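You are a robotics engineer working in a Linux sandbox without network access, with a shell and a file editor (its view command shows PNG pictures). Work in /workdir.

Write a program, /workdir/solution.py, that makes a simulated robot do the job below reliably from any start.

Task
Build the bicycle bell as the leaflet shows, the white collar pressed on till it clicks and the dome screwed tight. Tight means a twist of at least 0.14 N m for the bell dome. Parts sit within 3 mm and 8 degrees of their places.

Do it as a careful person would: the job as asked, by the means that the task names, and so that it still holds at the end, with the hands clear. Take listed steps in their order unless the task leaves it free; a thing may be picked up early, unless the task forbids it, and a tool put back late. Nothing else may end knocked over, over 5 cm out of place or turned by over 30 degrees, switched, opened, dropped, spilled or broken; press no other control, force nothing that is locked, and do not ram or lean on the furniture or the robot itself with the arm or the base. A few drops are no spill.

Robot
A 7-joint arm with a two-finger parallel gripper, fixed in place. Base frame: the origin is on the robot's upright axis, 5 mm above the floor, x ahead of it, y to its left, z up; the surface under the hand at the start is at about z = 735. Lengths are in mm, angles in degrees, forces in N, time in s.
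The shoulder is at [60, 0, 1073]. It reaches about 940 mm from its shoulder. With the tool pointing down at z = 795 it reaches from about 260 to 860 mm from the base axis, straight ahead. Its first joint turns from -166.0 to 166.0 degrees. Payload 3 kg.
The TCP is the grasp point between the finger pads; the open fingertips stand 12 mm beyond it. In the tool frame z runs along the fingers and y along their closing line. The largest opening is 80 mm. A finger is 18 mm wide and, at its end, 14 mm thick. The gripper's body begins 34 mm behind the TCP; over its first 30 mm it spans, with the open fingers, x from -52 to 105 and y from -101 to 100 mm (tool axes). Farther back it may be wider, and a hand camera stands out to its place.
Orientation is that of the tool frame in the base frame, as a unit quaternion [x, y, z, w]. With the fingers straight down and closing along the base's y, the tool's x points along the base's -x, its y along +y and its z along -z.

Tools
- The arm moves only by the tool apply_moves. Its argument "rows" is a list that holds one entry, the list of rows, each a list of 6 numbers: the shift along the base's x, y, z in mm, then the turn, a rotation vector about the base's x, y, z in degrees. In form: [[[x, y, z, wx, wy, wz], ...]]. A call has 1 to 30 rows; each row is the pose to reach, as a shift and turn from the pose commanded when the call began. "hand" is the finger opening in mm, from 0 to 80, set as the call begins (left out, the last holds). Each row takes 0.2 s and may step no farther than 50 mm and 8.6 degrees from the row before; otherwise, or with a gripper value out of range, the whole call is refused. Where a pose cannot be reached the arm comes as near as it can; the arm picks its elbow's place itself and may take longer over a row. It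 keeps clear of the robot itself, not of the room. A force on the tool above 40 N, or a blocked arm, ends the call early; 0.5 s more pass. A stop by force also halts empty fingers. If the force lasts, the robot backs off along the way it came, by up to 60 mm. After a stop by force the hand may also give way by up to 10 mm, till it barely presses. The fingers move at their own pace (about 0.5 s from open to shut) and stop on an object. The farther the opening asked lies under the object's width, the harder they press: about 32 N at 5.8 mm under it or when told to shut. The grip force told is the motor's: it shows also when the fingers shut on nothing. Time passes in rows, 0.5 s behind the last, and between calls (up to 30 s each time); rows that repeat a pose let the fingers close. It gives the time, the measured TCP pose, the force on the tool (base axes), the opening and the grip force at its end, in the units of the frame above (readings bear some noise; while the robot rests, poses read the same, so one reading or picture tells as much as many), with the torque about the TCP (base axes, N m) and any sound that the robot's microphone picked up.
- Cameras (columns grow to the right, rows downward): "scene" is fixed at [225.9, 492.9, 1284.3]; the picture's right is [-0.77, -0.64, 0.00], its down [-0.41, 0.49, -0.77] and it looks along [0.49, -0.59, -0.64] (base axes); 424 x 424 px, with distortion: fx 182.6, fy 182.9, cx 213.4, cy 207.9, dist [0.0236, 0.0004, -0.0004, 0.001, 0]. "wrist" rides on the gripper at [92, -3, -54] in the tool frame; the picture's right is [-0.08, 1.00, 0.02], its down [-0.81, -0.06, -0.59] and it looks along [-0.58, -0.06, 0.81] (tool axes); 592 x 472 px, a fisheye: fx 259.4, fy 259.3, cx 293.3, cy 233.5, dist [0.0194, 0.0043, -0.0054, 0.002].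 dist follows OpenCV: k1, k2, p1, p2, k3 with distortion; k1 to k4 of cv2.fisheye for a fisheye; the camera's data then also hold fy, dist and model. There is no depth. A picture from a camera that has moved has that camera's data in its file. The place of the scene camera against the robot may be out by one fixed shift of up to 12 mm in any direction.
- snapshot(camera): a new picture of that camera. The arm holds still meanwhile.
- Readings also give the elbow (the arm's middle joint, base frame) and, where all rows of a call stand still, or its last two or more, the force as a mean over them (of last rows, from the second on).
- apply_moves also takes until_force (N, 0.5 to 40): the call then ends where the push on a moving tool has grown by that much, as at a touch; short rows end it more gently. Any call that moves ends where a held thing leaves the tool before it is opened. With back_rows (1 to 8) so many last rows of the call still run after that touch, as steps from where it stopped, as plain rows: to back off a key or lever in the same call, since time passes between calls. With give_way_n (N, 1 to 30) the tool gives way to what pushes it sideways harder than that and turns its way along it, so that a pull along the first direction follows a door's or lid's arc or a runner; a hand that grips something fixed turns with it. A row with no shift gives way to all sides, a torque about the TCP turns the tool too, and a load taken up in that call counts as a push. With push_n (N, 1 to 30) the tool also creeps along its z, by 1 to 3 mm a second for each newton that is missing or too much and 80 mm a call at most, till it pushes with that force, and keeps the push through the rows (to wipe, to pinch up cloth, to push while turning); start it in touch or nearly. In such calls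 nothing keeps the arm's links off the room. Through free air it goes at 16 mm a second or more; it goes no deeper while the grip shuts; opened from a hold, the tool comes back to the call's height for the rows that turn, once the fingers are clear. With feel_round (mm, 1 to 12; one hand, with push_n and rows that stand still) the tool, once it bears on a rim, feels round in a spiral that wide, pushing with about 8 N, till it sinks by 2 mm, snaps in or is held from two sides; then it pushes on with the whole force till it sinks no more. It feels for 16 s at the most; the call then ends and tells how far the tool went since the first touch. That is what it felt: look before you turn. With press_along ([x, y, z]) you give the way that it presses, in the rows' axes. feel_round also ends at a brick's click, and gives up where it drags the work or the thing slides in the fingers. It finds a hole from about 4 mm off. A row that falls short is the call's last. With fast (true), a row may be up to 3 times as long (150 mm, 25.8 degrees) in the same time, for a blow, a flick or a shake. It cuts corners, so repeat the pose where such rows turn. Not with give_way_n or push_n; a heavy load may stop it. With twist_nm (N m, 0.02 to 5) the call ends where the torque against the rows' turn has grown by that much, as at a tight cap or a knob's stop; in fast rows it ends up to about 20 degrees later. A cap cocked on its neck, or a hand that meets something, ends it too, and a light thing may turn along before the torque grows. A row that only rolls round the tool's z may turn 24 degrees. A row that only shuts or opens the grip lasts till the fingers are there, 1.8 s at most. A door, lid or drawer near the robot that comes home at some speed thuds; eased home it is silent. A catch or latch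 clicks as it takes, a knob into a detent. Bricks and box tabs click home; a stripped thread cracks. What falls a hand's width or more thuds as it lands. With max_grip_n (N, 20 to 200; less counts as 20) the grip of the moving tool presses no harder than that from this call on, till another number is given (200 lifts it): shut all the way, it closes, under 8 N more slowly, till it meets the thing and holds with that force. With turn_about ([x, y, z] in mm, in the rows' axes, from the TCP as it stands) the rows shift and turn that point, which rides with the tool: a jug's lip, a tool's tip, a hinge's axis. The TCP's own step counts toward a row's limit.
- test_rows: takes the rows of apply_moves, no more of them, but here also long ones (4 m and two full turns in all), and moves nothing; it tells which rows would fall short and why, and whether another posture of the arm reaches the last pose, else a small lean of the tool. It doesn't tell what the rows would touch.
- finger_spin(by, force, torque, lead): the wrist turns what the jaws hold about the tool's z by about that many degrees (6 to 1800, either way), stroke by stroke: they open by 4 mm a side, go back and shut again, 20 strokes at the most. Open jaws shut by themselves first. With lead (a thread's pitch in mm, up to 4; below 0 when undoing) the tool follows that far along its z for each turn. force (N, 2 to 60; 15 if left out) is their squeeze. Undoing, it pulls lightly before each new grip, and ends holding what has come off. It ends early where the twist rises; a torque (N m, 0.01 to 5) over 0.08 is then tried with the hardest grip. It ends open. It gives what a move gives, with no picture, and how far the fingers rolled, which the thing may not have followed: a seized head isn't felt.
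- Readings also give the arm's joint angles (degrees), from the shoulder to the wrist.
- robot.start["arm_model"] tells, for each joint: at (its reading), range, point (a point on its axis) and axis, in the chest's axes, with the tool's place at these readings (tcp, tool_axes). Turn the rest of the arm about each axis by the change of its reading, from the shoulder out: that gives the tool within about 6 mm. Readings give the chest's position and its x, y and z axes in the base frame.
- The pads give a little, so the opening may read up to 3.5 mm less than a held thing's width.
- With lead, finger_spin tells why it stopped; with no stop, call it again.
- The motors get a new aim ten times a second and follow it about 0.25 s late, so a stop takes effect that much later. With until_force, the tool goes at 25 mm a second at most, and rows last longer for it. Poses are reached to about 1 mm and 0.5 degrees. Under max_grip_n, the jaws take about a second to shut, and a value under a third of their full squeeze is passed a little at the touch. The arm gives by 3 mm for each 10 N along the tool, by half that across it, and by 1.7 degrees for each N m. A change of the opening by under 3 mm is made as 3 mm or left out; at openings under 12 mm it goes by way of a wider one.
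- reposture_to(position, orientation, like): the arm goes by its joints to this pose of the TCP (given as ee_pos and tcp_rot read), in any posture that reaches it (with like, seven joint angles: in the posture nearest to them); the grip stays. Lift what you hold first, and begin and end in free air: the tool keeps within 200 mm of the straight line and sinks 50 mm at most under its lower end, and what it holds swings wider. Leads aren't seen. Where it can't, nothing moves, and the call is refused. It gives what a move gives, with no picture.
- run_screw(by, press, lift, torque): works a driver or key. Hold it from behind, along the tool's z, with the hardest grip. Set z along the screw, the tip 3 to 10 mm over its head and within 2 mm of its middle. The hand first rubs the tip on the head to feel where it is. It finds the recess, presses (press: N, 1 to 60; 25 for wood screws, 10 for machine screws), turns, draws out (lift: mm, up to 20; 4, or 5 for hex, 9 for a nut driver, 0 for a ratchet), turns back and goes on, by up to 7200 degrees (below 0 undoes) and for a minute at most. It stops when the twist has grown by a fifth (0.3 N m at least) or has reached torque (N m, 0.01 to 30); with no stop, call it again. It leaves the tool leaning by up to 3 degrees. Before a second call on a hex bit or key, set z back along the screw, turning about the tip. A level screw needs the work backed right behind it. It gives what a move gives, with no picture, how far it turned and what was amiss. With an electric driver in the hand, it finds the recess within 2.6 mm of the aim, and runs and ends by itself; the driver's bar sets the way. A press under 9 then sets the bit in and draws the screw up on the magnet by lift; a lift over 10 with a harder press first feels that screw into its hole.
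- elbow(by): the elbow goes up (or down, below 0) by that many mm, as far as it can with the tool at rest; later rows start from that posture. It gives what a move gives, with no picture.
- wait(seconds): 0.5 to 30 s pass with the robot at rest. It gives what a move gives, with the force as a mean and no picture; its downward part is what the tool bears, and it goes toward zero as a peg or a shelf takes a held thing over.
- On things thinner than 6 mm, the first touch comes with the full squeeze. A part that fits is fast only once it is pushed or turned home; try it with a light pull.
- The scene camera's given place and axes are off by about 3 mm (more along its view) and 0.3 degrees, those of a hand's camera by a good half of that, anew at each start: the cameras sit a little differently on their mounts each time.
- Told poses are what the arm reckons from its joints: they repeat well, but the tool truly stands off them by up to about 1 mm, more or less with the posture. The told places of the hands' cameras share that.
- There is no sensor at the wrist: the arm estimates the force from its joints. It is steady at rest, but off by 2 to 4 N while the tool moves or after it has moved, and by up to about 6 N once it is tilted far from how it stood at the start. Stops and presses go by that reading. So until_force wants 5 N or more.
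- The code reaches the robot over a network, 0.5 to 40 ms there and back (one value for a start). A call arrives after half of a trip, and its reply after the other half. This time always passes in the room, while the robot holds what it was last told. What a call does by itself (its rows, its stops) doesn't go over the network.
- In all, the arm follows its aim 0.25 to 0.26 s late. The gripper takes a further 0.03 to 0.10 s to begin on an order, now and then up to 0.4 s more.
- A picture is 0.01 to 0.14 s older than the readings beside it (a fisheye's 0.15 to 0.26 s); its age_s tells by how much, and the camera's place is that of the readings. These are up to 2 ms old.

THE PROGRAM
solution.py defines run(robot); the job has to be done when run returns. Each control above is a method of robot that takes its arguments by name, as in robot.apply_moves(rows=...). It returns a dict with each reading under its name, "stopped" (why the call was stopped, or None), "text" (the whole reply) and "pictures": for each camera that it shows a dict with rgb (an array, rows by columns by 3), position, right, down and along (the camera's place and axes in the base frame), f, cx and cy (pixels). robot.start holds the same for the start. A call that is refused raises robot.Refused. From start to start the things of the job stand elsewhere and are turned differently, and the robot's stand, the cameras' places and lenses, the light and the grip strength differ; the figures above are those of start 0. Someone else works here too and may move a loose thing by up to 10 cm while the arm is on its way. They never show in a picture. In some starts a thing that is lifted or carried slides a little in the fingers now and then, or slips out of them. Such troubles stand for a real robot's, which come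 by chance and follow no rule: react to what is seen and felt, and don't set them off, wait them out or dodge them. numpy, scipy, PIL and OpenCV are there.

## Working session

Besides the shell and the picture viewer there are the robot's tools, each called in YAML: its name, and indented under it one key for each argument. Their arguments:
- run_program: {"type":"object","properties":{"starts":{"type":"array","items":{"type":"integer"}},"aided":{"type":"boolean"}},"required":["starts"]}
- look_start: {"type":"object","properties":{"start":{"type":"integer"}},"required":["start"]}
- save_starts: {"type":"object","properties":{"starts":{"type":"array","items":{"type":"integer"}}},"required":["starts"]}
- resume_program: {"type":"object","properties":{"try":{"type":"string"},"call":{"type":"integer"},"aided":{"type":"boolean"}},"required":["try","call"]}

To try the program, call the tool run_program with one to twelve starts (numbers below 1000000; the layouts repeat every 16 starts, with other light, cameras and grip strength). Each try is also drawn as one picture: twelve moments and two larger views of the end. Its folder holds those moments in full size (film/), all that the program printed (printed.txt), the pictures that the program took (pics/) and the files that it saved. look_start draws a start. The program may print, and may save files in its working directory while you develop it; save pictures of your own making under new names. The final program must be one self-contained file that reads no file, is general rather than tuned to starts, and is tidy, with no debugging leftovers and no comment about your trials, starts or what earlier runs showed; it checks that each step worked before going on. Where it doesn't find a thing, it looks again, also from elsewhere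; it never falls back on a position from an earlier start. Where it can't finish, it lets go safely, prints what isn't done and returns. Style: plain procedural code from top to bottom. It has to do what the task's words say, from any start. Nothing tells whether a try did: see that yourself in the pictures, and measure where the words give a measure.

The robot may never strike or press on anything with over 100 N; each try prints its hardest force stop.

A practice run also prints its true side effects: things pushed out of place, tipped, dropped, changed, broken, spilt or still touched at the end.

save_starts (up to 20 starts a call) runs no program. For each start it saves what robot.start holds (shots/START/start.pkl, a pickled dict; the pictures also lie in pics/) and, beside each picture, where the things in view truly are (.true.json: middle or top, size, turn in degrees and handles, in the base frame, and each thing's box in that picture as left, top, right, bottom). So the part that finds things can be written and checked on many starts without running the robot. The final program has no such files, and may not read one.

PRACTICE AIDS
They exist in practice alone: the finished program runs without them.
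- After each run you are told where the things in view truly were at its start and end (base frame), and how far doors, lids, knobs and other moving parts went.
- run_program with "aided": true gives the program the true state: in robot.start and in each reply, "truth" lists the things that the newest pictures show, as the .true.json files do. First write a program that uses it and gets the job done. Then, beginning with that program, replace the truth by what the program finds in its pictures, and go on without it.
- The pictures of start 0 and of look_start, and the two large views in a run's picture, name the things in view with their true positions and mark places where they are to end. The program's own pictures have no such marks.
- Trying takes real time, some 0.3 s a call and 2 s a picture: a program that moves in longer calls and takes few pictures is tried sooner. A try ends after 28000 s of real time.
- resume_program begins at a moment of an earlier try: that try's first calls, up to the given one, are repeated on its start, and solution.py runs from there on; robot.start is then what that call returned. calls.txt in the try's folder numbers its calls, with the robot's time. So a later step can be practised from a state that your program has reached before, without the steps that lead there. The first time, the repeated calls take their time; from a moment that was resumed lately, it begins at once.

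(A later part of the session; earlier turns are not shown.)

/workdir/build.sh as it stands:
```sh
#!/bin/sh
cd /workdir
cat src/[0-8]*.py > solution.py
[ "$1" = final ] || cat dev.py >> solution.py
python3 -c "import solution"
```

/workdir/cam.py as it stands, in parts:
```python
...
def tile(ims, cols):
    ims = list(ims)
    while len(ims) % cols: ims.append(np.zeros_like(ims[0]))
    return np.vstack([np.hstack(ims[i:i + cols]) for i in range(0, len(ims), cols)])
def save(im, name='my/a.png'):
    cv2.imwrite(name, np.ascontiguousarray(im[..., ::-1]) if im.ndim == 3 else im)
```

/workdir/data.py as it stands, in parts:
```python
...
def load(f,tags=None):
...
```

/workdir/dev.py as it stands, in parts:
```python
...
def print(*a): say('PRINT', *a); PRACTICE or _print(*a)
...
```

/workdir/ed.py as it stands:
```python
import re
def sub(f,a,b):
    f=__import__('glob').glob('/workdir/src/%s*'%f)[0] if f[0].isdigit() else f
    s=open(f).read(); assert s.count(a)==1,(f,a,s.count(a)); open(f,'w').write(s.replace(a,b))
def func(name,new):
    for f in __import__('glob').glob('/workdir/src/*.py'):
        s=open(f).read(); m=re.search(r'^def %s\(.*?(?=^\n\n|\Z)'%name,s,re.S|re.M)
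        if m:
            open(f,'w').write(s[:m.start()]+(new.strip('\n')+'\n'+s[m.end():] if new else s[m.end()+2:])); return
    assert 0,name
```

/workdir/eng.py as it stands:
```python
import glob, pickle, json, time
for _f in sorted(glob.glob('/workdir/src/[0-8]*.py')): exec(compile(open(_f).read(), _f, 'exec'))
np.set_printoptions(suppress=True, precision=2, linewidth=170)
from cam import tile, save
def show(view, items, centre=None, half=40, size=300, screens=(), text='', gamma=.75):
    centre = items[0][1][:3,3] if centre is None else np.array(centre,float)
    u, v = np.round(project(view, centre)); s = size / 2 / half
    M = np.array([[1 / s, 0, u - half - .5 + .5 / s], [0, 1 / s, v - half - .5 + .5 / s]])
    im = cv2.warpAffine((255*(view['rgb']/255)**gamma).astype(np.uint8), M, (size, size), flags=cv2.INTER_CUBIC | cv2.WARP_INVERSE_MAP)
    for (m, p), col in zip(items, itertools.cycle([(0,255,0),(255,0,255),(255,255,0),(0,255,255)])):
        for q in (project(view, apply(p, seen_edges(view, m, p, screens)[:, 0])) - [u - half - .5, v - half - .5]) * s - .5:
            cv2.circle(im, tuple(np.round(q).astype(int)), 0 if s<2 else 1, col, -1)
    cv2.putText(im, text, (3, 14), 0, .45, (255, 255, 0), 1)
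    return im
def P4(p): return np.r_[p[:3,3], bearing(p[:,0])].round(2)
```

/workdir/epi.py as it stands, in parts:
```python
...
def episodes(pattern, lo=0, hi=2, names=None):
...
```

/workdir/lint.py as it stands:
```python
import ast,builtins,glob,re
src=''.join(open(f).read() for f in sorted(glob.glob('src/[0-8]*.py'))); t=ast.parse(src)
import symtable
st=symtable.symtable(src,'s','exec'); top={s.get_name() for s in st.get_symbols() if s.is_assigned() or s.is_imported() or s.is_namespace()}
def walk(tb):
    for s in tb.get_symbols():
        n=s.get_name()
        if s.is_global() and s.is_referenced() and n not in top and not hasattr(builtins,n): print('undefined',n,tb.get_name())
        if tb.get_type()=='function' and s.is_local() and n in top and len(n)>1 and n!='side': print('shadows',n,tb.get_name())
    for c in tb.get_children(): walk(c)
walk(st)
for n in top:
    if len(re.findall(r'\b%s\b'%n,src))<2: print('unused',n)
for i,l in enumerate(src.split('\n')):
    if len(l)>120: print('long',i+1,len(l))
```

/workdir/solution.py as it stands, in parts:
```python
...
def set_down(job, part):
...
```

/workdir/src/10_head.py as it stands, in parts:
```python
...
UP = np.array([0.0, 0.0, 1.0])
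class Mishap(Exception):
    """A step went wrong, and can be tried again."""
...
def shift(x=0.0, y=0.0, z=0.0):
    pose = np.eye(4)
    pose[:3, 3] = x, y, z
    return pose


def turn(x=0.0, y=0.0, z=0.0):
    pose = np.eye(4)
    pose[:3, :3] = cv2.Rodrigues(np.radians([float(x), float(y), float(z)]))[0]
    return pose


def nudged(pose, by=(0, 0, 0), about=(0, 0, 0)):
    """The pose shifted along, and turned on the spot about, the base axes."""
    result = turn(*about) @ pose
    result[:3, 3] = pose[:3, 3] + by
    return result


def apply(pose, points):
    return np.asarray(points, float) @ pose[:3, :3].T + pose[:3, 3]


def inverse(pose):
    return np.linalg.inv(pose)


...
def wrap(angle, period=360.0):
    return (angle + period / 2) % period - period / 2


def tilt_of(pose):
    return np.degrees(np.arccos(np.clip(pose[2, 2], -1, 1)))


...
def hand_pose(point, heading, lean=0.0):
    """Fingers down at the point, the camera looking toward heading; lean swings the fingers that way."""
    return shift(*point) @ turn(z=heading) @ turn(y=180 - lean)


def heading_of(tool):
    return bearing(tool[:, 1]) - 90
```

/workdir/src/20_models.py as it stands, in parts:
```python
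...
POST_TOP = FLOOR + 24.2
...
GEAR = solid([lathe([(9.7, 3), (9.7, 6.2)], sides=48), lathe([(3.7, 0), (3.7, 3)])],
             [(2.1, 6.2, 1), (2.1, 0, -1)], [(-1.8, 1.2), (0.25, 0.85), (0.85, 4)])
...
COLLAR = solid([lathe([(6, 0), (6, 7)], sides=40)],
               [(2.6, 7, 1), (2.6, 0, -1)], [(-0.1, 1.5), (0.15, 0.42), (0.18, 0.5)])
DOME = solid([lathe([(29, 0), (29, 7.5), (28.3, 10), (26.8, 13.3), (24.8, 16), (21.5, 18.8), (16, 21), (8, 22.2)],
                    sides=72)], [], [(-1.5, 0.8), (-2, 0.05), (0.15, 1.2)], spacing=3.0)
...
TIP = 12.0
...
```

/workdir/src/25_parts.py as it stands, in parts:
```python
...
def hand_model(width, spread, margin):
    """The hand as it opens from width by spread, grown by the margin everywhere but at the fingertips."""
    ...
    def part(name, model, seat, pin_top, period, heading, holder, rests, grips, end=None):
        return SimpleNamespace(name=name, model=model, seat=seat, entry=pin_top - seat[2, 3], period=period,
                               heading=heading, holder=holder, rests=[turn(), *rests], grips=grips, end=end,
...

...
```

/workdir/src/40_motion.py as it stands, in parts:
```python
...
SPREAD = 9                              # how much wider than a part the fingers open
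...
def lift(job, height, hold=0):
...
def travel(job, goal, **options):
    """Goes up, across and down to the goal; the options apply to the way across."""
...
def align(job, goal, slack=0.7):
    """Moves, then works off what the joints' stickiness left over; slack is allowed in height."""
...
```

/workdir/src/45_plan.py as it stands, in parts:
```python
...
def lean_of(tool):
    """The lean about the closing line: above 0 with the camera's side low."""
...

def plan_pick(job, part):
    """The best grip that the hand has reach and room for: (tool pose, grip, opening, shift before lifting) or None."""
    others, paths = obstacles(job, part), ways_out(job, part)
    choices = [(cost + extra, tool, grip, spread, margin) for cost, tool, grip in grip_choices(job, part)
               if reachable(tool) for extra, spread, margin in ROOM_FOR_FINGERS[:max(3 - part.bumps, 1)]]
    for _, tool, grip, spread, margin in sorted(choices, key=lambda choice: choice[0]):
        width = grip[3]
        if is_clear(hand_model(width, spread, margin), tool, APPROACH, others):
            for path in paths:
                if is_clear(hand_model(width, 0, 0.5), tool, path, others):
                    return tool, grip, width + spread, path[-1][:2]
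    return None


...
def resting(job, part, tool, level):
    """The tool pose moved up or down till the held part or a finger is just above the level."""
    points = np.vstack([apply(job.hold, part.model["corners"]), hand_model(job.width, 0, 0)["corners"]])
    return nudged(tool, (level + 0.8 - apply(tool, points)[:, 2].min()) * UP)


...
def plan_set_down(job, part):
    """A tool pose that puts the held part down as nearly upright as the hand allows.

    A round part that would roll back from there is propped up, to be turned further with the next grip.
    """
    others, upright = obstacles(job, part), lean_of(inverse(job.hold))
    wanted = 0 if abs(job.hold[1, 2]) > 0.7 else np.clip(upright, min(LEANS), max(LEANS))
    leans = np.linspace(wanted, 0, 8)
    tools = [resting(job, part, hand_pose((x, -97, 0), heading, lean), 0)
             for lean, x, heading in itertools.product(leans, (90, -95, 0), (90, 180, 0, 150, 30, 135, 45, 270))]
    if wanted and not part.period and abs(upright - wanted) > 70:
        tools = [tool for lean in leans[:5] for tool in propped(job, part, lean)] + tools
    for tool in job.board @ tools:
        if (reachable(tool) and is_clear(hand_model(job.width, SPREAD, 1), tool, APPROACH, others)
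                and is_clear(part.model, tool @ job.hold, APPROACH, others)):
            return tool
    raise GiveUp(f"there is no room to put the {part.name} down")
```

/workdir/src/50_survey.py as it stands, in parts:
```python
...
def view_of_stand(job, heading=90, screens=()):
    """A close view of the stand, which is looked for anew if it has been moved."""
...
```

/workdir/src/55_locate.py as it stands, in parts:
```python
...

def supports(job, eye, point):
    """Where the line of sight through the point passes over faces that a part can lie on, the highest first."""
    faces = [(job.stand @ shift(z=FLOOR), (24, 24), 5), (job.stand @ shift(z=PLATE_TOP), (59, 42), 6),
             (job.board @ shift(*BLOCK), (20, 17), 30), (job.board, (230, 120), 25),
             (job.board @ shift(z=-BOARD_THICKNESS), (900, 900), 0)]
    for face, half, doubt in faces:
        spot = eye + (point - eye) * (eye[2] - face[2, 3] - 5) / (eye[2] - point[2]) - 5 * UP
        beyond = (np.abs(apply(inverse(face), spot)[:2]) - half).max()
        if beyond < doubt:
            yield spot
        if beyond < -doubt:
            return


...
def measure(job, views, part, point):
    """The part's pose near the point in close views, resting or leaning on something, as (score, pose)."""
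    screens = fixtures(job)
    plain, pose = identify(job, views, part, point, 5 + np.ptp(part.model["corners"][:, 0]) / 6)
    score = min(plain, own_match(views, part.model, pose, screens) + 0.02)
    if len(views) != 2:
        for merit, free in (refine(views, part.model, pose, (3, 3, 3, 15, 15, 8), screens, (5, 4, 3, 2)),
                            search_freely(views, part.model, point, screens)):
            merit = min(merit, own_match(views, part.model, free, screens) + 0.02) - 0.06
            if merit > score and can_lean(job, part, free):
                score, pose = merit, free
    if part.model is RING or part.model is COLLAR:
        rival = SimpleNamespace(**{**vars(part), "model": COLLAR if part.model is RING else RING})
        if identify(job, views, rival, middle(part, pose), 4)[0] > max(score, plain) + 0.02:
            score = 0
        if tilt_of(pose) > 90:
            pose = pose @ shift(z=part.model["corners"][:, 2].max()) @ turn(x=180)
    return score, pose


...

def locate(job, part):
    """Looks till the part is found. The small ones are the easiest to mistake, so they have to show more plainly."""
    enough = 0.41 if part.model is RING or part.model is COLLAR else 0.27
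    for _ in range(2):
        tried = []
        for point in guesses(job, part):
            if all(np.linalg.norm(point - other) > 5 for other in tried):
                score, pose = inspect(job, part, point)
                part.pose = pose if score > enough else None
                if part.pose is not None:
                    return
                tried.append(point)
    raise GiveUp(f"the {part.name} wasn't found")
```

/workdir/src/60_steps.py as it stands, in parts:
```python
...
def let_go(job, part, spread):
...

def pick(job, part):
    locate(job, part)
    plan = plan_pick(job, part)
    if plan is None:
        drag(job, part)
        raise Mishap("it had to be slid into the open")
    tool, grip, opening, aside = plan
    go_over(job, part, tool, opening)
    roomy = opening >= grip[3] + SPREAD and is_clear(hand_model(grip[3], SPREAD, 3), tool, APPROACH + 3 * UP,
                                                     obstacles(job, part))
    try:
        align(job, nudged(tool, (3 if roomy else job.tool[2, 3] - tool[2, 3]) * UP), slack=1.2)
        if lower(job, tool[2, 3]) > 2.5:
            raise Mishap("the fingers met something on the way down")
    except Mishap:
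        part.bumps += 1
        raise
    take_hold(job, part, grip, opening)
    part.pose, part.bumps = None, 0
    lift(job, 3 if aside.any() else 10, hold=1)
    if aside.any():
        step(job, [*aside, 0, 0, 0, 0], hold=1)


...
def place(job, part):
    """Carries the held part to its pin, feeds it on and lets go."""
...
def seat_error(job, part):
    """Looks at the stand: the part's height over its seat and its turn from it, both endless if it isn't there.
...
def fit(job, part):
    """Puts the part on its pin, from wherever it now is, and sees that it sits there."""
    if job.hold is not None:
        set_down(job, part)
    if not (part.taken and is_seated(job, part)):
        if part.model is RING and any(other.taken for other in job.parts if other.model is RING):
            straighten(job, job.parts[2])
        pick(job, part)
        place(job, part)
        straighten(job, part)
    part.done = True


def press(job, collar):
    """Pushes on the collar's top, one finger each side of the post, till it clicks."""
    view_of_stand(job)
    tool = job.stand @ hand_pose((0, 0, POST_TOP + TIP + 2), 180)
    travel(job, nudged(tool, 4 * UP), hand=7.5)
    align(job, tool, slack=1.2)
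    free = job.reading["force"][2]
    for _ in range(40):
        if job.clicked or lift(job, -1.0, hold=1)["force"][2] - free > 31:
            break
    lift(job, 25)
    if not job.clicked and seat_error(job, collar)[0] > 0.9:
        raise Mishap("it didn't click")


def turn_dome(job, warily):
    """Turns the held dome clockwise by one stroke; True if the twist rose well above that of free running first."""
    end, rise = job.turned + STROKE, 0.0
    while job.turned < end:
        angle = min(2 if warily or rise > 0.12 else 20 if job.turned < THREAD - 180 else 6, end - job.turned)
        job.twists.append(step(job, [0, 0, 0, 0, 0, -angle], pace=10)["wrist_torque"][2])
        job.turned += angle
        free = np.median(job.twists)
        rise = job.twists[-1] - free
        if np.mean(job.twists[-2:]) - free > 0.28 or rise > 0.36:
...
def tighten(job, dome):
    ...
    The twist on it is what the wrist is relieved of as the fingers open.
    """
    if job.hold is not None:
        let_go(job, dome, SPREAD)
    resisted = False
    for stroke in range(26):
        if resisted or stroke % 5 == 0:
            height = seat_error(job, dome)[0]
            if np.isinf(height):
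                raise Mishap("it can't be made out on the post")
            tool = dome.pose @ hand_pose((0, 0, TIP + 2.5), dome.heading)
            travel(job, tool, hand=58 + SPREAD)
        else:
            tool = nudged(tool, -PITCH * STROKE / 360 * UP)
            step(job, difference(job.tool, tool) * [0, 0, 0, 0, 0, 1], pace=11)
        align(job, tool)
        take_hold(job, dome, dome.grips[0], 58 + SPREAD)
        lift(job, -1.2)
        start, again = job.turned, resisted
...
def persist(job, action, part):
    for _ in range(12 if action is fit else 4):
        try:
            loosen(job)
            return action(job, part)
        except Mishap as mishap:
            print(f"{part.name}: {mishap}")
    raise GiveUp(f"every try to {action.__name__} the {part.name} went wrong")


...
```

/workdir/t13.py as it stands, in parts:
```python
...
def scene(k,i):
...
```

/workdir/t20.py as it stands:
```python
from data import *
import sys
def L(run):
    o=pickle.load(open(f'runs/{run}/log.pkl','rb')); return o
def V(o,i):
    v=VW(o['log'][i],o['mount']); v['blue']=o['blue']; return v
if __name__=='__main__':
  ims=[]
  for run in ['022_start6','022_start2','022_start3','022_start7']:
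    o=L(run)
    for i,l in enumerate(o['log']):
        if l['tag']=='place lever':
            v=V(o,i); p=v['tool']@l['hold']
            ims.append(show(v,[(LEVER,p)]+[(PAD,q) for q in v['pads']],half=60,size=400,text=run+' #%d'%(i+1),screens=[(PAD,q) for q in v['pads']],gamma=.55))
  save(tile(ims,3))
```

```bash
cd /workdir && for d in runs/0{18,19,22,23,24,25,26,29}_*; do echo "$d $(grep -E 'seat collar' $d/log.txt | tail -1 | sed 's/.*#//') $(grep -E 'HEARD' $d/log.txt | cut -c8-60 | tr '\n' ' ')"; done; python3 - <<'E'
import pickle
o=pickle.load(open('/workdir/runs/030_start21/log.pkl','rb'))
for t in o['log'][-1]['truth'][:7]: print(t)
E
```

```text
runs/018_start2  
runs/018_start7  403.2 seat collar 0.77 [1.49 0.  ] HEARD snap press_collar collar 
runs/019_start0  460.8 seat collar 0.73 [1.62 0.  ] HEARD thud place right ring HEARD snap press_collar collar 
runs/019_start15  407.5 seat collar 0.77 [1.82 0.  ] HEARD snap press_collar collar 
runs/019_start2  HEARD thud place lever 
runs/019_start7  
runs/022_start2 40 [([0.9, 9.7, 76.2], 83, 0)] HEARD snap press collar [-9.0, -4.2, 19.9] 
runs/022_start3 44 [([-1.0, 10.1, 77.6], 12, 0)] HEARD snap press collar [-5.2, -6.0, 23.9] 
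runs/022_start6 55 [([-0.2, 10.3, 76.7], 99, 0)] HEARD snap press collar [-6.1, -2.2, 20.7] 
runs/022_start7 39 [([-0.4, 10.7, 77.0], 91, 0)] HEARD snap press collar [-4.0, 1.7, 17.4] 
runs/023_start1  
runs/023_start3  
runs/023_start4 74 [([-0.9, 14.8, 77.2], 96, 0)] HEARD snap press collar [-4.0, -1.7, 11.2] 
runs/023_start6  
runs/024_start1 45 [([-1.5, 9.5, 76.6], 22, 0)] HEARD snap press collar [-6.5, -3.6, 13.8] 
runs/024_start3 45 [([-0.7, 10.0, 77.6], 93, 0)] HEARD snap press collar [-6.9, -4.3, 23.3] 
runs/024_start5 45 [([1.4, 9.5, 76.6], 95, 0)] HEARD snap press collar [-4.7, -3.3, 15.4] 
runs/024_start6 45 [([-0.4, 9.5, 76.5], 101, 0)] HEARD snap press collar [-7.4, -4.1, 21.8] 
runs/025_start10 58 [([-0.6, 10.3, 77.5], 101, 0)] HEARD snap press collar [-9.1, -2.3, 26.6] 
runs/025_start12  
runs/025_start8 45 [([1.2, 9.8, 75.6], 93, 0)] HEARD snap press collar [-5.9, -6.9, 22.1] 
runs/025_start9  
runs/026_start12 94 [([0.1, 10.0, 76.2], 101, 0)] 
runs/026_start13 69 [([1.0, 10.0, 77.3], 91, 0)] 
runs/026_start14 225 [([-8.4, -18.0, 75.8], 58, 179)] 
runs/026_start9 220 [([-0.5, 10.6, 74.9], 177, 180)] 
runs/029_start18 45 [([-0.4, 10.0, 77.7], 99, 0)] HEARD snap press collar [-5.8, -4.3, 15.0] 
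runs/029_start19 50 [([0.8, 10.7, 77.0], 102, 0)] HEARD snap press collar [-3.6, -2.1, 11.6] 
runs/029_start23 89 [([1.5, 10.9, 76.8], 92, 0)] HEARD snap press collar [-3.8, -0.4, 12.1] 
runs/029_start28 47 [([-1.0, 9.9, 77.0], 100, 0)] HEARD snap press collar [-8.7, -3.2, 20.3] 
runs/029_start30 45 [([0.1, 10.0, 77.4], 98, 0)] HEARD snap press collar [-4.7, -3.6, 12.9] 
runs/029_start59 51 [([0.4, 10.3, 77.4], 111, 0)] HEARD snap press collar [-4.8, -3.2, 21.7] 
{'name': 'thumb lever', 'centre': [562.0, 529.0, 818.0], 'size': [32.0, 49.0, 12.0], 'yaw': -49.0, 'tilt': 0, 'foot_top_z': [812.0, 824.0]}
{'name': 'gear wheel', 'centre': [592.0, 534.0, 815.0], 'size': [19.0, 19.0, 6.0], 'yaw': -46.0, 'tilt': 0, 'foot_top_z': [812.0, 818.0]}
{'name': 'striker arm', 'centre': [582.0, 524.0, 820.0], 'size': [43.0, 12.0, 16.0], 'yaw': 134.0, 'tilt': 0, 'foot_top_z': [812.0, 828.0]}
{'name': 'striker ring', 'centre': [593.0, 513.0, 824.0], 'size': [13.0, 13.0, 4.0], 'yaw': 142.0, 'tilt': 0, 'foot_top_z': [822.0, 826.0]}
{'name': 'striker ring', 'centre': [570.0, 536.0, 824.0], 'size': [13.0, 13.0, 4.0], 'yaw': -35.0, 'tilt': 0, 'foot_top_z': [822.0, 826.0]}
{'name': 'retaining collar', 'centre': [582.0, 524.0, 826.0], 'size': [12.0, 12.0, 7.0], 'yaw': 49.0, 'tilt': 0, 'foot_top_z': [822.0, 829.0]}
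{'name': 'bell dome', 'centre': [570.0, 385.0, 761.0], 'size': [58.0, 58.0, 22.0], 'yaw': -75.0, 'tilt': 0, 'foot_top_z': [750.0, 772.0]}
```

```bash
cd /workdir && cat > t36.py <<'E'
from epi import *
R={r[0]:r for k in (0,1) for r in pickle.load(open('my/epi%d.pkl'%k,'rb'))}
G={}
for tag,job,p,views,pt,sc,T in episodes('02[5-8]_*',0.5,2,['collar','left ring','right ring']):
    _,name,s,pose,sc,e,tt,n=R[tag]
    if e<4 and n==3 and (tt<3 or tt>177):
        G.setdefault((name[-4:],tt>90),[]).append(show(views[0],[],centre=pose[:3,3]+3*UP,half=22,size=200,text=tag[:3]+tag[9:]+' t%d'%tt,gamma=1))
ims=[]
for k in sorted(G):
    print(k,len(G[k])); ims+=(G[k]+[np.zeros((200,200,3),np.uint8)]*6)[:6]
save(tile(ims,6))
E
OMP_NUM_THREADS=1 python3 t36.py
```

```text
('llar', False) 5
('llar', True) 6
('ring', False) 16
('ring', True) 6
```

View /workdir/my/a.png

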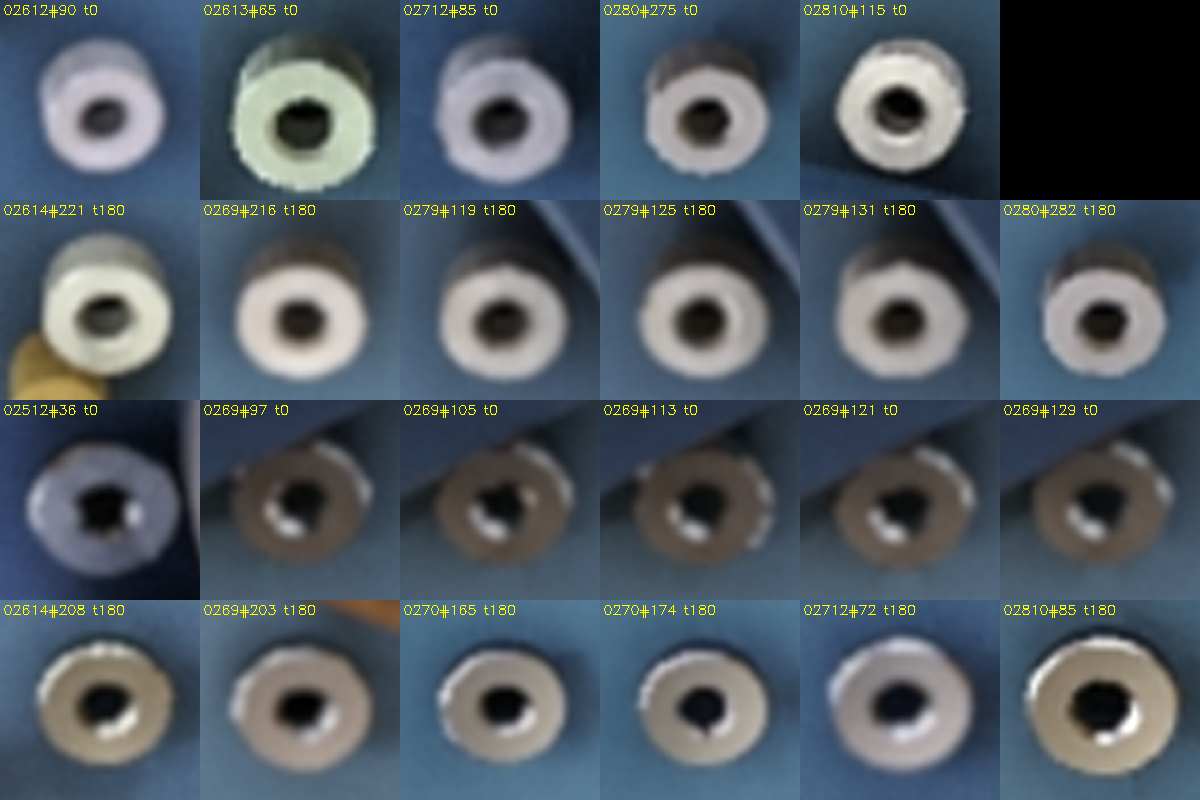

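```bash
cd /workdir && grep "seat collar" runs/02[678]_*/log.txt | grep -v inf | cut -c6-140; grep -n "collar" runs/028_start0/log.txt | tail -8 | cut -c1-150; awk '$2>3140 && $2<3160' runs/028_start0/calls.txt | head -20
```

```text
026_start12/log.txt: 972.3 seat collar 0.69 [ 1.64 -0.  ] #94 [([0.1, 10.0, 76.2], 101, 0)]
026_start13/log.txt: 744.0 seat collar 0.60 [1.62 0.  ] #69 [([1.0, 10.0, 77.3], 91, 0)]
026_start14/log.txt:2518.0 seat collar 0.77 [-0.07  0.  ] #225 [([-8.4, -18.0, 75.8], 58, 179)]
026_start9/log.txt:2497.7 seat collar 0.85 [-0.19  0.  ] #220 [([-0.5, 10.6, 74.9], 177, 180)]
027_start0/log.txt:2316.6 seat collar 0.73 [1.32 0.  ] #206 [([-0.7, 7.9, 75.7], 98, 0)]
027_start12/log.txt: 946.6 seat collar 0.67 [1.08 0.  ] #89 [([-0.2, 9.8, 76.1], 90, 0)]
027_start9/log.txt:1598.9 seat collar 0.31 [-4.57  0.  ] #135 [([0.6, 8.9, 64.6], -18, 180)]
028_start0/log.txt:3149.6 seat collar 0.66 [10.6  0. ] #286 [([-5.0, 9.2, 84.9], -84, 168)]
028_start10/log.txt:1373.9 seat collar 0.78 [ 1.37 -0.  ] #119 [([-0.9, 10.2, 77.6], 90, 0)]
028_start9/log.txt:1372.0 seat collar 0.70 [1.15 0.  ] #124 [([-0.4, 10.5, 76.8], 100, 0)]
236:3039.9 PRINT collar: it left the fingers
239:3050.8 seat collar 0.04 [inf inf] #278 [([112.5, -9.6, 2.9], -98, 180)]
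240:3055.4  sightings collar [[115, -10, 0], [-112, 57, 6], [-14, -16, 68]]
241:3079.4 inspect collar 0.84 [114.6, -8.8, 0.0, 102.1, 0.0] #282 [([112.5, -9.6, 2.9], -98, 180)]
247:3120.3  lower left 1.4 [-0.7, 1.1, 4.0] place collar
248:3137.4  lower left 10.0 [-1.3, -2.3, 4.5] place collar
251:3149.6 seat collar 0.66 [10.6  0. ] #286 [([-5.0, 9.2, 84.9], -84, 168)]
252:3149.6 RESULT ok collar
1597 3141.5 s apply_moves
1598 3143.0 s wait
1599 3143.1 s snapshot
1600 3148.1 s apply_moves
1601 3149.6 s wait
1602 3149.6 s snapshot
1603 3153.7 s apply_moves
1604 3158.1 s apply_moves
1605 3159.6 s apply_moves
```

```bash
cd /workdir && cp -r src my/src_before_e13 && cat > e13.py <<'E'
from ed import *
sub('55','''def supports(job''','''def turned_over(part, pose):
    return pose @ shift(z=part.model["corners"][:, 2].max()) @ turn(x=180)


def supports(job''')
sub('55','''        if tilt_of(pose) > 90:
            pose = pose @ shift(z=part.model["corners"][:, 2].max()) @ turn(x=180)
''','''        # Their two faces look alike; the collar's top is kept track of from its last pose.
        top = part.pose[:3, 2] if part.model is COLLAR and part.pose is not None else UP
        if pose[:3, 2] @ top < 0:
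            pose = turned_over(part, pose)
''')
sub('45','if wanted and not part.period and abs(upright - wanted) > 70:','if wanted and (part.model is GEAR or part.model is DOME) and abs(upright - wanted) > 70:')
sub('45','A round part that would roll back from there','A gear or dome that would fall back from there')
sub('60','''def pick(job, part):
    locate(job, part)
''','''def pick(job, part):
''')
sub('60','''        pick(job, part)
        place(job, part)''','''        locate(job, part)
        pick(job, part)
        place(job, part)''')
func('press','''
def press(job, collar):
    """Pushes on the collar's top, one finger each side of the post, till it clicks.

    A collar that goes all the way down without a click is upside down, and is taken off again.
    """
    if not collar.done:
        fit(job, collar)
    view_of_stand(job)
    tool = job.stand @ hand_pose((0, 0, POST_TOP + TIP + 2), 180)
    travel(job, nudged(tool, 4 * UP), hand=7.5)
    align(job, tool, slack=1.2)
    free = job.reading["force"][2]
    for _ in range(40):
        if job.clicked or lift(job, -1.0, hold=1)["force"][2] - free > 31:
            break
    lift(job, 25)
    if not job.clicked:
        collar.done = False
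        if seat_error(job, collar)[0] < 0.7:
            collar.pose = turned_over(collar, collar.pose)
            pick(job, collar)
        raise Mishap("it didn't click")
''')
sub('60','''    if job.hold is not None:
        let_go(job, dome, SPREAD)
    resisted''','''    if not dome.done:
        fit(job, dome)
    elif job.hold is not None:
        let_go(job, dome, SPREAD)
    resisted''')
sub('60','''            if np.isinf(height):
''','''            if np.isinf(height):
                dome.done = False
''')
sub('60','range(12 if action is fit else 4)','range(4 if action is straighten else 16)')
E
python3 e13.py && ./build.sh && python3 lint.py; cat t13.py | head -20; cat > t37.py <<'E'
import sys; sys.argv=[0,0]
from t13 import *
def desc(job,t): return 'h%.0f l%.0f'%(wrap(heading_of(inverse(job.board)@t)),lean_of(t))
for k in range(len(O)):
    job,p=scene(k,5); p.pose=turned_over(p,job.stand@p.seat); s='%d:'%k
    for n in range(4):
        r=plan_pick(job,p)
        if r is None: s+=' NOPICK'; break
        job.hold=inverse(r[0])@p.pose; job.width=r[1][3]; p.pose=None
        t=plan_set_down(job,p); p.pose=t@job.hold; tl=tilt_of(p.pose); s+=' pick %s w%d o%d -> %s tilt %.0f;'%(desc(job,r[0]),r[1][3],r[2],desc(job,t),tl)
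        if tl<55: break
        goal=90 if tl<118 else 180; ax=np.cross(UP,p.pose[:3,2]); ax/=np.linalg.norm(ax)
        p.pose=nudged(p.pose,(0,0,0),ax*(goal-tl)); p.pose[2,3]+=job.board[2,3]-apply(p.pose,p.model['corners'])[:,2].min()
    print(s)
E
OMP_NUM_THREADS=1 python3 t37.py
```

```text
unused run
from data import *
import sys
rng=np.random.default_rng(int(sys.argv[1])); O=[pickle.load(open(f,'rb'))['stand'] for f in FILES] if not glob.glob('my/stands.pkl') else pickle.load(open('my/stands.pkl','rb'))
pickle.dump(O,open('my/stands.pkl','wb'))
def scene(k,i):
    job=SimpleNamespace(parts=list_parts(),board=O[k]@shift(y=-10),stand=O[k],hold=None,clutter={"edges":np.zeros((0,1,3)),"planes":[]})
    for j,p in enumerate(job.parts):
        if j<i: p.pose=job.stand@p.seat; p.done=True
        elif p.holder is not None: p.pose=job.board@shift(*p.holder)
    return job,job.parts[i]
def landing(job,p):
    home=np.array(p.holder[:2] if p.holder is not None else (-158,-55) if p.name=='lever' else (170,50))
    while 1:
        xy=home+(np.array([0,10])-home)*rng.uniform(0,1)+rng.normal(0,25,2)
        z=PLATE_TOP if abs(xy[0])<59 and abs(xy[1]-10)<42 else 0 if abs(xy[1])<120 else -12
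        r=0 if rng.random()<.6 else rng.integers(len(p.rests))
        p.pose=lying(p,p.rests[r],rng.uniform(0,360),apply(job.board,(*xy,z)))
        if not collides(p.model,nudged(p.pose,.1*UP),obstacles(job,p)): return xy,z,r
if __name__=='__main__':
  for i in (0,1,2,3,5,6):
0: pick h-180 l29 w12 o21 -> h90 l-26 tilt 125; pick h-180 l29 w12 o16 -> h90 l-26 tilt 125; pick h-180 l29 w12 o16 -> h90 l-26 tilt 125; pick h-180 l29 w12 o16 -> h90 l-26 tilt 125;
1: pick h-180 l29 w12 o21 -> h90 l-26 tilt 125; pick h170 l29 w12 o16 -> h90 l-26 tilt 125; pick h170 l29 w12 o16 -> h90 l-26 tilt 125; pick h170 l29 w12 o16 -> h90 l-26 tilt 125;
2: pick h-180 l29 w12 o21 -> h90 l-26 tilt 125; pick h180 l29 w12 o16 -> h90 l-26 tilt 125; pick h-180 l29 w12 o16 -> h90 l-26 tilt 125; pick h180 l29 w12 o16 -> h90 l-26 tilt 125;
3: pick h180 l29 w12 o21 -> h90 l-26 tilt 125; pick h-180 l29 w12 o16 -> h90 l-26 tilt 125; pick h180 l29 w12 o16 -> h90 l-26 tilt 125; pick h180 l29 w12 o16 -> h90 l-26 tilt 125;
4: pick h-180 l29 w12 o21 -> h90 l-26 tilt 125; pick h170 l29 w12 o16 -> h90 l-26 tilt 125; pick h170 l29 w12 o16 -> h90 l-26 tilt 125; pick h170 l29 w12 o16 -> h90 l-26 tilt 125;
5: pick h-180 l29 w12 o21 -> h90 l-26 tilt 125; pick h170 l29 w12 o16 -> h90 l-26 tilt 125; pick h170 l29 w12 o16 -> h90 l-26 tilt 125; pick h170 l29 w12 o16 -> h90 l-26 tilt 125;
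6: pick h-180 l29 w12 o21 -> h90 l-26 tilt 125; pick h170 l29 w12 o16 -> h90 l-26 tilt 125; pick h170 l29 w12 o16 -> h90 l-26 tilt 125; pick h170 l29 w12 o16 -> h90 l-26 tilt 125;
7: pick h-180 l29 w12 o21 -> h90 l-26 tilt 125; pick h170 l29 w12 o16 -> h90 l-26 tilt 125; pick h170 l29 w12 o16 -> h90 l-26 tilt 125; pick h170 l29 w12 o16 -> h90 l-26 tilt 125;
8: pick h180 l29 w12 o21 -> h90 l-26 tilt 125; pick h170 l29 w12 o16 -> h90 l-26 tilt 125; pick h170 l29 w12 o16 -> h90 l-26 tilt 125; pick h170 l29 w12 o16 -> h90 l-26 tilt 125;
9: pick h-180 l29 w12 o21 -> h90 l-26 tilt 125; pick h170 l29 w12 o16 -> h90 l-26 tilt 125; pick h170 l29 w12 o16 -> h90 l-26 tilt 125; pick h170 l29 w12 o16 -> h90 l-26 tilt 125;
10: pick h-180 l29 w12 o21 -> h90 l-26 tilt 125; pick h170 l29 w12 o16 -> h90 l-26 tilt 125; pick h170 l29 w12 o16 -> h90 l-26 tilt 125; pick h170 l29 w12 o16 -> h90 l-26 tilt 125;
11: pick h180 l29 w12 o21 -> h90 l-26 tilt 125; pick h-180 l29 w12 o16 -> h90 l-26 tilt 125; pick h180 l29 w12 o16 -> h90 l-26 tilt 125; pick h-180 l29 w12 o16 -> h90 l-26 tilt 125;
12: pick h-180 l29 w12 o21 -> h90 l-26 tilt 125; pick h170 l29 w12 o16 -> h90 l-26 tilt 125; pick h170 l29 w12 o16 -> h90 l-26 tilt 125; pick h170 l29 w12 o16 -> h90 l-26 tilt 125;
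13: pick h-180 l29 w12 o21 -> h90 l-26 tilt 125; pick h-180 l29 w12 o16 -> h90 l-26 tilt 125; pick h-180 l29 w12 o16 -> h90 l-26 tilt 125; pick h-180 l29 w12 o16 -> h90 l-26 tilt 125;
```

```bash
cd /workdir && python3 - <<'E'
from ed import *
sub('45','''hand_model(job.width, 0, 0)["corners"]])''','''hand_model(job.width, 0, 1)["corners"]])''')
from eng import *
for l in (-45,-38,-30,0,22,29):
    t=hand_pose((0,0,0),0,l); print(l,[apply(t,hand_model(12,0,m)['corners'])[:,2].min().round(1) for m in (0,1)])
E
OMP_NUM_THREADS=1 python3 t37.py; OMP_NUM_THREADS=1 python3 t28.py | cut -c1-200
```

```text
-45 [np.float64(-12.4), np.float64(-13.2)]
-38 [np.float64(-12.8), np.float64(-13.4)]
-30 [np.float64(-12.9), np.float64(-13.4)]
0 [np.float64(-12.0), np.float64(-12.0)]
22 [np.float64(-12.8), np.float64(-13.2)]
29 [np.float64(-12.9), np.float64(-13.4)]
0: pick h-180 l29 w12 o21 -> h0 l-45 tilt 106; pick h0 l29 w12 o21 -> h0 l-45 tilt 16;
1: pick h-180 l29 w12 o21 -> h0 l-45 tilt 106; pick h0 l29 w12 o21 -> h0 l-45 tilt 16;
2: pick h-180 l29 w12 o21 -> h0 l-45 tilt 106; pick h0 l29 w12 o21 -> h0 l-45 tilt 16;
3: pick h180 l29 w12 o21 -> h-180 l-45 tilt 106; pick h180 l0 w12 o21 -> h-180 l-45 tilt 45;
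4: pick h-180 l29 w12 o21 -> h0 l-45 tilt 106; pick h0 l29 w12 o21 -> h0 l-45 tilt 16;
5: pick h-180 l29 w12 o21 -> h0 l-45 tilt 106; pick h0 l29 w12 o21 -> h0 l-45 tilt 16;
6: pick h-180 l29 w12 o21 -> h0 l-45 tilt 106; pick h0 l29 w12 o21 -> h0 l-45 tilt 16;
7: pick h-180 l29 w12 o21 -> h0 l-45 tilt 106; pick h0 l29 w12 o21 -> h0 l-45 tilt 16;
8: pick h180 l29 w12 o21 -> h0 l-45 tilt 106; pick h0 l29 w12 o21 -> h0 l-45 tilt 16;
9: pick h-180 l29 w12 o21 -> h0 l-45 tilt 106; pick h0 l29 w12 o21 -> h0 l-45 tilt 16;
10: pick h-180 l29 w12 o21 -> h0 l-45 tilt 106; pick h0 l29 w12 o21 -> h0 l-45 tilt 16;
11: pick h180 l29 w12 o21 -> h0 l-45 tilt 106; pick h0 l29 w12 o21 -> h0 l-45 tilt 16;
12: pick h-180 l29 w12 o21 -> h0 l-45 tilt 106; pick h0 l29 w12 o21 -> h0 l-45 tilt 16;
13: pick h-180 l29 w12 o21 -> h0 l-45 tilt 106; pick h0 l29 w12 o21 -> h0 l-45 tilt 16;
gear 0: pick l29 -> [-158  -86   14] h-90 l-45 tilt 106; pick l22 -> [ 90 -97  14] h0 l-45 tilt 39;
gear 1: pick l29 -> [-158  -84   16] h-90 l-32 tilt 119; pick l22 -> [ 90 -97  14] h0 l-45 tilt 52;
gear 2: pick l29 -> [-158  -86   14] h-90 l-45 tilt 106; pick l14 -> [ 90 -97  14] h0 l-45 tilt 47;
gear 3: pick l29 -> [-158  -86   14] h-90 l-45 tilt 106; pick l22 -> [-95 -97  14] h-180 l-45 tilt 39;
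gear 4: pick l29 -> [-158  -86   14] h-90 l-45 tilt 106; pick l22 -> [ 90 -97  14] h0 l-45 tilt 39;
gear 5: pick l29 -> [-158  -85   15] h-90 l-39 tilt 112; pick l22 -> [ 90 -97  14] h0 l-45 tilt 45;
gear 6: pick l29 -> [-158  -86   14] h-90 l-45 tilt 106; pick l22 -> [ 90 -97  14] h0 l-45 tilt 39;
gear 7: pick l29 -> [-158  -86   14] h-90 l-45 tilt 106; pick l22 -> [ 90 -97  14] h0 l-45 tilt 39;
gear 8: pick l29 -> [-158  -85   15] h-90 l-39 tilt 112; pick l22 -> [ 90 -97  14] h0 l-45 tilt 45;
gear 9: pick l29 -> [-158  -85   15] h-90 l-39 tilt 112; pick l22 -> [ 90 -97  14] h0 l-45 tilt 45;
gear 10: pick l29 -> [-158  -86   14] h-90 l-45 tilt 106; pick l22 -> [ 90 -97  14] h0 l-45 tilt 39;
gear 11: pick l29 -> [-158  -86   14] h-90 l-45 tilt 106; pick l22 -> [ 90 -97  14] h0 l-45 tilt 39;
gear 12: pick l29 -> [-158  -86   14] h-90 l-45 tilt 106; pick l22 -> [ 90 -97  14] h0 l-45 tilt 39;
gear 13: pick l29 -> [-158  -86   14] h-90 l-45 tilt 106; pick l22 -> [ 90 -97  14] h0 l-45 tilt 39;
dome 0: pick l29 -> [-158  -91   32] h-90 l-45 tilt 106; pick l29 -> [ 90 -97  23] h0 l-45 tilt 32;
dome 1: pick l29 -> [-197  -55   32] h-180 l-45 tilt 106; pick l29 -> [ 90 -97  23] h0 l-45 tilt 32;
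dome 2: pick l29 -> [-158  -91   32] h-90 l-45 tilt 106; pick l22 -> [ 90 -97  26] h0 l-45 tilt 39;
dome 3: pick l29 -> [-158  -91   32] h-90 l-45 tilt 106; pick l22 -> [-95 -97  26] h-180 l-45 tilt 39;
dome 4: pick l29 -> [-158  -91   32] h-90 l-45 tilt 106; pick l29 -> [ 90 -97  23] h0 l-45 tilt 32;
dome 5: pick l29 -> [-197  -55   32] h-180 l-45 tilt 106; pick l29 -> [ 90 -97  23] h0 l-45 tilt 32;
dome 6: pick l29 -> [-158  -91   32] h-90 l-45 tilt 106; pick l29 -> [ 90 -97  23] h0 l-45 tilt 32;
dome 7: pick l29 -> [-158  -91   32] h-90 l-45 tilt 106; pick l29 -> [ 90 -97  23] h0 l-45 tilt 32;
dome 8: pick l29 -> [-197  -55   32] h-180 l-45 tilt 106; pick l29 -> [ 90 -97  23] h0 l-45 tilt 32;
dome 9: pick l29 -> [-197  -55   32] h-180 l-45 tilt 106; pick l29 -> [ 90 -97  23] h0 l-45 tilt 32;
dome 10: pick l29 -> [-158  -91   32] h-90 l-45 tilt 106; pick l29 -> [ 90 -97  23] h0 l-45 tilt 32;
dome 11: pick l29 -> [-158  -91   32] h-90 l-45 tilt 106; pick l29 -> [ 90 -97  23] h0 l-45 tilt 32;
dome 12: pick l29 -> [-158  -91   32] h-90 l-45 tilt 106; pick l29 -> [ 90 -97  23] h0 l-45 tilt 32;
dome 13: pick l29 -> [-158  -91   32] h-90 l-45 tilt 106; pick l29 -> [ 90 -97  23] h0 l-45 tilt 32;
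```

```bash
cd /workdir && cat > inv.py <<'E'
INV = {'gear': 3, 'collar': 2, 'dome': 3}; FLIP = [0]
_lean = lean_of
def lean_of(tool): return wrap(_lean(tool) + FLIP[0])
_pick2 = pick
def pick(job, part):
    FLIP[0] = 180 * (INV.get(part.name, 0) > 0 and tilt_of(part.pose) < 150)
    INV[part.name] = INV.get(part.name, 0) - 1 if FLIP[0] else 0
    return _pick2(job, part)
_place2 = place
def place(job, part):
    if FLIP[0]:
        set_down(job, part); FLIP[0] = 0
        if part.model is COLLAR and not INV['collar']: part.pose = turned_over(part, part.pose)
        raise Mishap('TEST inverted')
    return _place2(job, part)
E
./build.sh && cat inv.py >> solution.py
```

```text
(no output)
```

run_program:
  starts: [20,17]
  aided: true

```text
start 20: the program ran to its end; ended at 2862 s after 1790 calls; force stops 1, the hardest at 46 N; side effects: none; picture: runs/031_start20/film.png
truly, at the start (base frame, mm): thumb lever middle [640.0, 322.0, 773.0], turned 19.0 degrees; gear wheel middle [746.0, 255.0, 771.0], turned -102.0 degrees; striker arm middle [749.0, 318.0, 776.0], turned 129.0 degrees; bell dome middle [739.0, -23.0, 770.0], turned 51.0 degrees; folded blue t-shirt middle [600.0, -311.0, 799.0], turned -92.0 degrees; folded blue t-shirt middle [601.0, -310.0, 778.0], turned -91.0 degrees
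truly, at the end (base frame, mm): thumb lever middle [692.0, 170.0, 827.0], turned -94.0 degrees; bell dome middle [703.0, 152.0, 837.0], turned -135.0 degrees; bell stand middle [703.0, 152.0, 802.0], turned -92.0 degrees; bell kit board middle [693.0, 153.0, 771.0], turned -93.0 degrees; bell leaflet middle [933.0, 190.0, 880.0], turned -93.0 degrees
gear: TEST inverted
gear: TEST inverted
gear: it has to be put down and taken another way
gear: it has to be put down and taken another way
collar: TEST inverted
collar: it isn't where it was a moment ago
collar: it isn't where it was a moment ago
collar: it didn't click
collar: it isn't where it was a moment ago
collar: the fingers met something on the way down
collar: it has to be put down and taken another way
dome: stopped in row 2: the force on the tool passed its limit at 46 N (the readings are from after the stop); the commanded pose is now the measured one
dome: it isn't where it was a moment ago
dome: it isn't where it was a moment ago
dome: it has to be put down and taken another way
dome: it isn't where it was a moment ago
dome: it isn't where it was a moment ago
dome: it has to be put down and taken another way
dome: it isn't where it was a moment ago
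dome: it has to be put down and taken another way
dome: tight at 0.63 N m
The bell is built.

start 17: the program ran to its end; ended at 3160 s after 1925 calls; force stops 1, the hardest at 40 N; side effects: none; picture: runs/031_start17/film.png
truly, at the start (base frame, mm): thumb lever middle [443.0, 538.0, 775.0], turned 171.0 degrees; gear wheel middle [560.0, 553.0, 773.0], turned -40.0 degrees; striker arm middle [519.0, 601.0, 778.0], turned 146.0 degrees; bell dome middle [708.0, 306.0, 772.0], turned 160.0 degrees
truly, at the end (base frame, mm): thumb lever middle [579.0, 454.0, 829.0], turned -50.0 degrees; gear wheel middle [611.0, 458.0, 826.0], turned -116.0 degrees; striker arm middle [600.0, 448.0, 831.0], turned 130.0 degrees; striker ring middle [610.0, 436.0, 835.0], turned -21.0 degrees; striker ring middle [590.0, 460.0, 835.0], turned -90.0 degrees; retaining collar middle [600.0, 448.0, 837.0], turned 86.0 degrees; bell dome middle [429.0, 544.0, 778.0], turned 99.0 degrees; bell stand middle [600.0, 448.0, 804.0], turned -49.0 degrees; bell kit board middle [592.0, 442.0, 773.0], turned -49.0 degrees; bell leaflet middle [764.0, 607.0, 882.0], turned -48.0 degrees
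gear: TEST inverted
gear: TEST inverted
gear: it isn't where it was a moment ago
gear: it has to be put down and taken another way
gear: stopped in row 1: the force on the tool passed its limit at 40 N (the readings are from after the stop); the commanded pose is now the measured one
gear: it has to be put down and taken another way
gear: the fingers shut to 0.0 mm
gear: it has to be put down and taken another way
gear: it has to be put down and taken another way
gear: it had to be slid into the open
gear: it has to be put down and taken another way
gear: it has to be put down and taken another way
gear: it has to be put down and taken another way
collar: TEST inverted
collar: TEST inverted
dome: TEST inverted
dome: TEST inverted
dome: TEST inverted
dome: it isn't where it was a moment ago
dome: it has to be put down and taken another way
dome: it has to be put down and taken another way
dome: it has to be put down and taken another way
dome: it has to be put down and taken another way
dome: it has to be put down and taken another way
dome: it left the fingers
dome: it has to be put down and taken another way
dome: it has to be put down and taken another way
dome: the fingers shut to 1.1 mm
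dome: it has to be put down and taken another way
dome: it isn't where it was a moment ago
dome: it has to be put down and taken another way
Stopped: every try to fit the dome went wrong. Not done: fit dome, tighten dome
```

```bash
cd /workdir && python3 story.py 031_start20 | grep -vE "ring|arm|lever" | sed 's/ ((0,[0-9,]*),/ o/; s/!it has to be put down and//; s/plan_set_down/sd/' | cut -c1-260
```

```text
132 gear 0.88 [-106,51,9,92,0] #15 [([-104,51,12],-10,0)] |pick h42 l-151 o28) |sd [-158,-86,14] head -90 lean 135 [-158,-73,10,-13,74] L1 !TEST inverted
231 gear 0.66 [-157,-72,7,-155,68] #21 [([-157,-74,9],-165,67)] |pick h-89 l-151 o28) |sd [90,-97,14] head 0 lean 135 [76,-97,19,-133,142] L1 !TEST inverted
344 gear 0.92 [81,-97,6,92,180] #27 [([81,-96,3],-125,180)] |pick h82 l29 o24) L1   |sd [-158,-87,15] head -90 lean -45 [-158,-79,12,-57,106]
447 gear 0.68 [-157,-77,11,-43,118] #33 [([-156,-74,10],34,117)] |pick h-92 l22 o24)   |sd [90,-97,14] head 0 lean -45 [83,-97,12,137,50] L1
563 gear 0.10 [78,-132,4,20,79] #39 [([3,-60,3],26,0)]
603 gear 0.88 [2,-61,0,92,0] #43 [([3,-60,3],26,0)] |pick h-118 l-14 o28)
912 collar 0.93 [100,50,10,92,0] #69 [([100,50,14],89,0)] |pick h142 l-151 o21) |sd [90,-97,14] head 0 lean 135 [77,-97,10,-77,74] !TEST inverted
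1009 collar 0.84 [92,-99,0,127,1] #75 [([93,-98,4],-124,180)] |pick h27 l-151 o21) !it isn't where it was a mo
1066 collar 0.89 [92,-98,0,92,0] #81 [([93,-98,4],-124,180)] |pick h172 l0 o21) L8 |pick h180 l29 ((0,4,1,12,3),21) !it isn't where it was a mo |pick h180 l29 ((0,4,1,12,3),21) !it didn't click |sd [90,-97,14] head 0 lean -45 [83,-97,12,-179,106] L1
1332 collar 0.58 [86,-93,6,-89,90] #100 [([83,-94,6],89,90)] |pick h1 l29 o16) !it isn't where it was a mo
1391 collar 0.60 [86,-93,6,-89,90] #106 [([83,-94,6],89,90)] |pick h1 l29 o16) L4 !the fingers met something 
1475 collar 0.61 [86,-89,8,-94,94] #112 [([83,-88,6],-91,90)] |pick h-2 l7 o21)   |sd [90,-97,14] head 0 lean -45 [85,-97,6,-75,42] L1
1565 collar 0.90 [87,-97,0,92,0] #118 [([87,-97,4],-149,0)] |pick h172 l0 o21) L1
1707 dome 0.73 [173,57,0,92,0] #130 [([174,56,11],143,0)] |pick h42 l-151 o67) L2 |sd [-158,-82,34] head -90 lean 135 [-158,-67,29,-13,74] |STOPPED stopped in row 2: the force on the tool passed its limit at 46 N (the  set_down dome at [-158,-82,33]
1822 dome 0.05 [-163,-67,0,92,0] #136 [([-156,-133,4],-14,154)]
1858 dome 0.47 [-157,-135,10,92,180] #140 [([-158,-137,3],-14,160)] |pick h102 l29 o67) !it isn't where it was a mo
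1910 dome 0.79 [-159,-140,13,-62,161] #146 [([-158,-137,3],-14,160)] |pick h-93 l29 o67) !it isn't where it was a mo
1968 dome 0.79 [-160,-140,13,-57,162] #152 [([-158,-137,3],-14,160)] |pick h-98 l29 o67)   |sd [-158,-96,33] head -90 lean -45 [-158,-92,30,3,88] L1
2081 dome 0.64 [-160,-86,23,100,173] #158 [([-158,-84,14],-4,160)] |pick h-90 l29 o67) !it isn't where it was a mo
2139 dome 0.78 [-160,-87,25,-49,161] #164 [([-158,-84,14],-4,160)] |pick h-101 l29 o67) !it isn't where it was a mo
2195 dome 0.75 [-159,-88,26,151,161] #170 [([-158,-84,14],-4,160)] |pick h-100 l29 o67)   |sd [-158,-95,32] head -90 lean -45 [-158,-92,30,-179,87]
2284 dome 0.54 [-156,-82,30,96,172] #176 [([-155,-78,17],4,151)] |pick h-74 l29 o67) !it isn't where it was a mo
2343 dome 0.52 [-156,-81,30,94,173] #182 [([-155,-78,17],4,151)] |pick h-86 l29 o67)   |sd [-158,-92,33] head -90 lean -45 [-158,-89,31,89,99] L6
2425 dome 0.05 [-166,-66,0,92,0] #188 [([-160,-109,11],-10,0)]
2461 dome 0.73 [-161,-108,0,92,0] #192 [([-160,-109,11],-10,0)] |pick h122 l0 o67) !tight at 0.63 N m !PRINT The bell is built.
```

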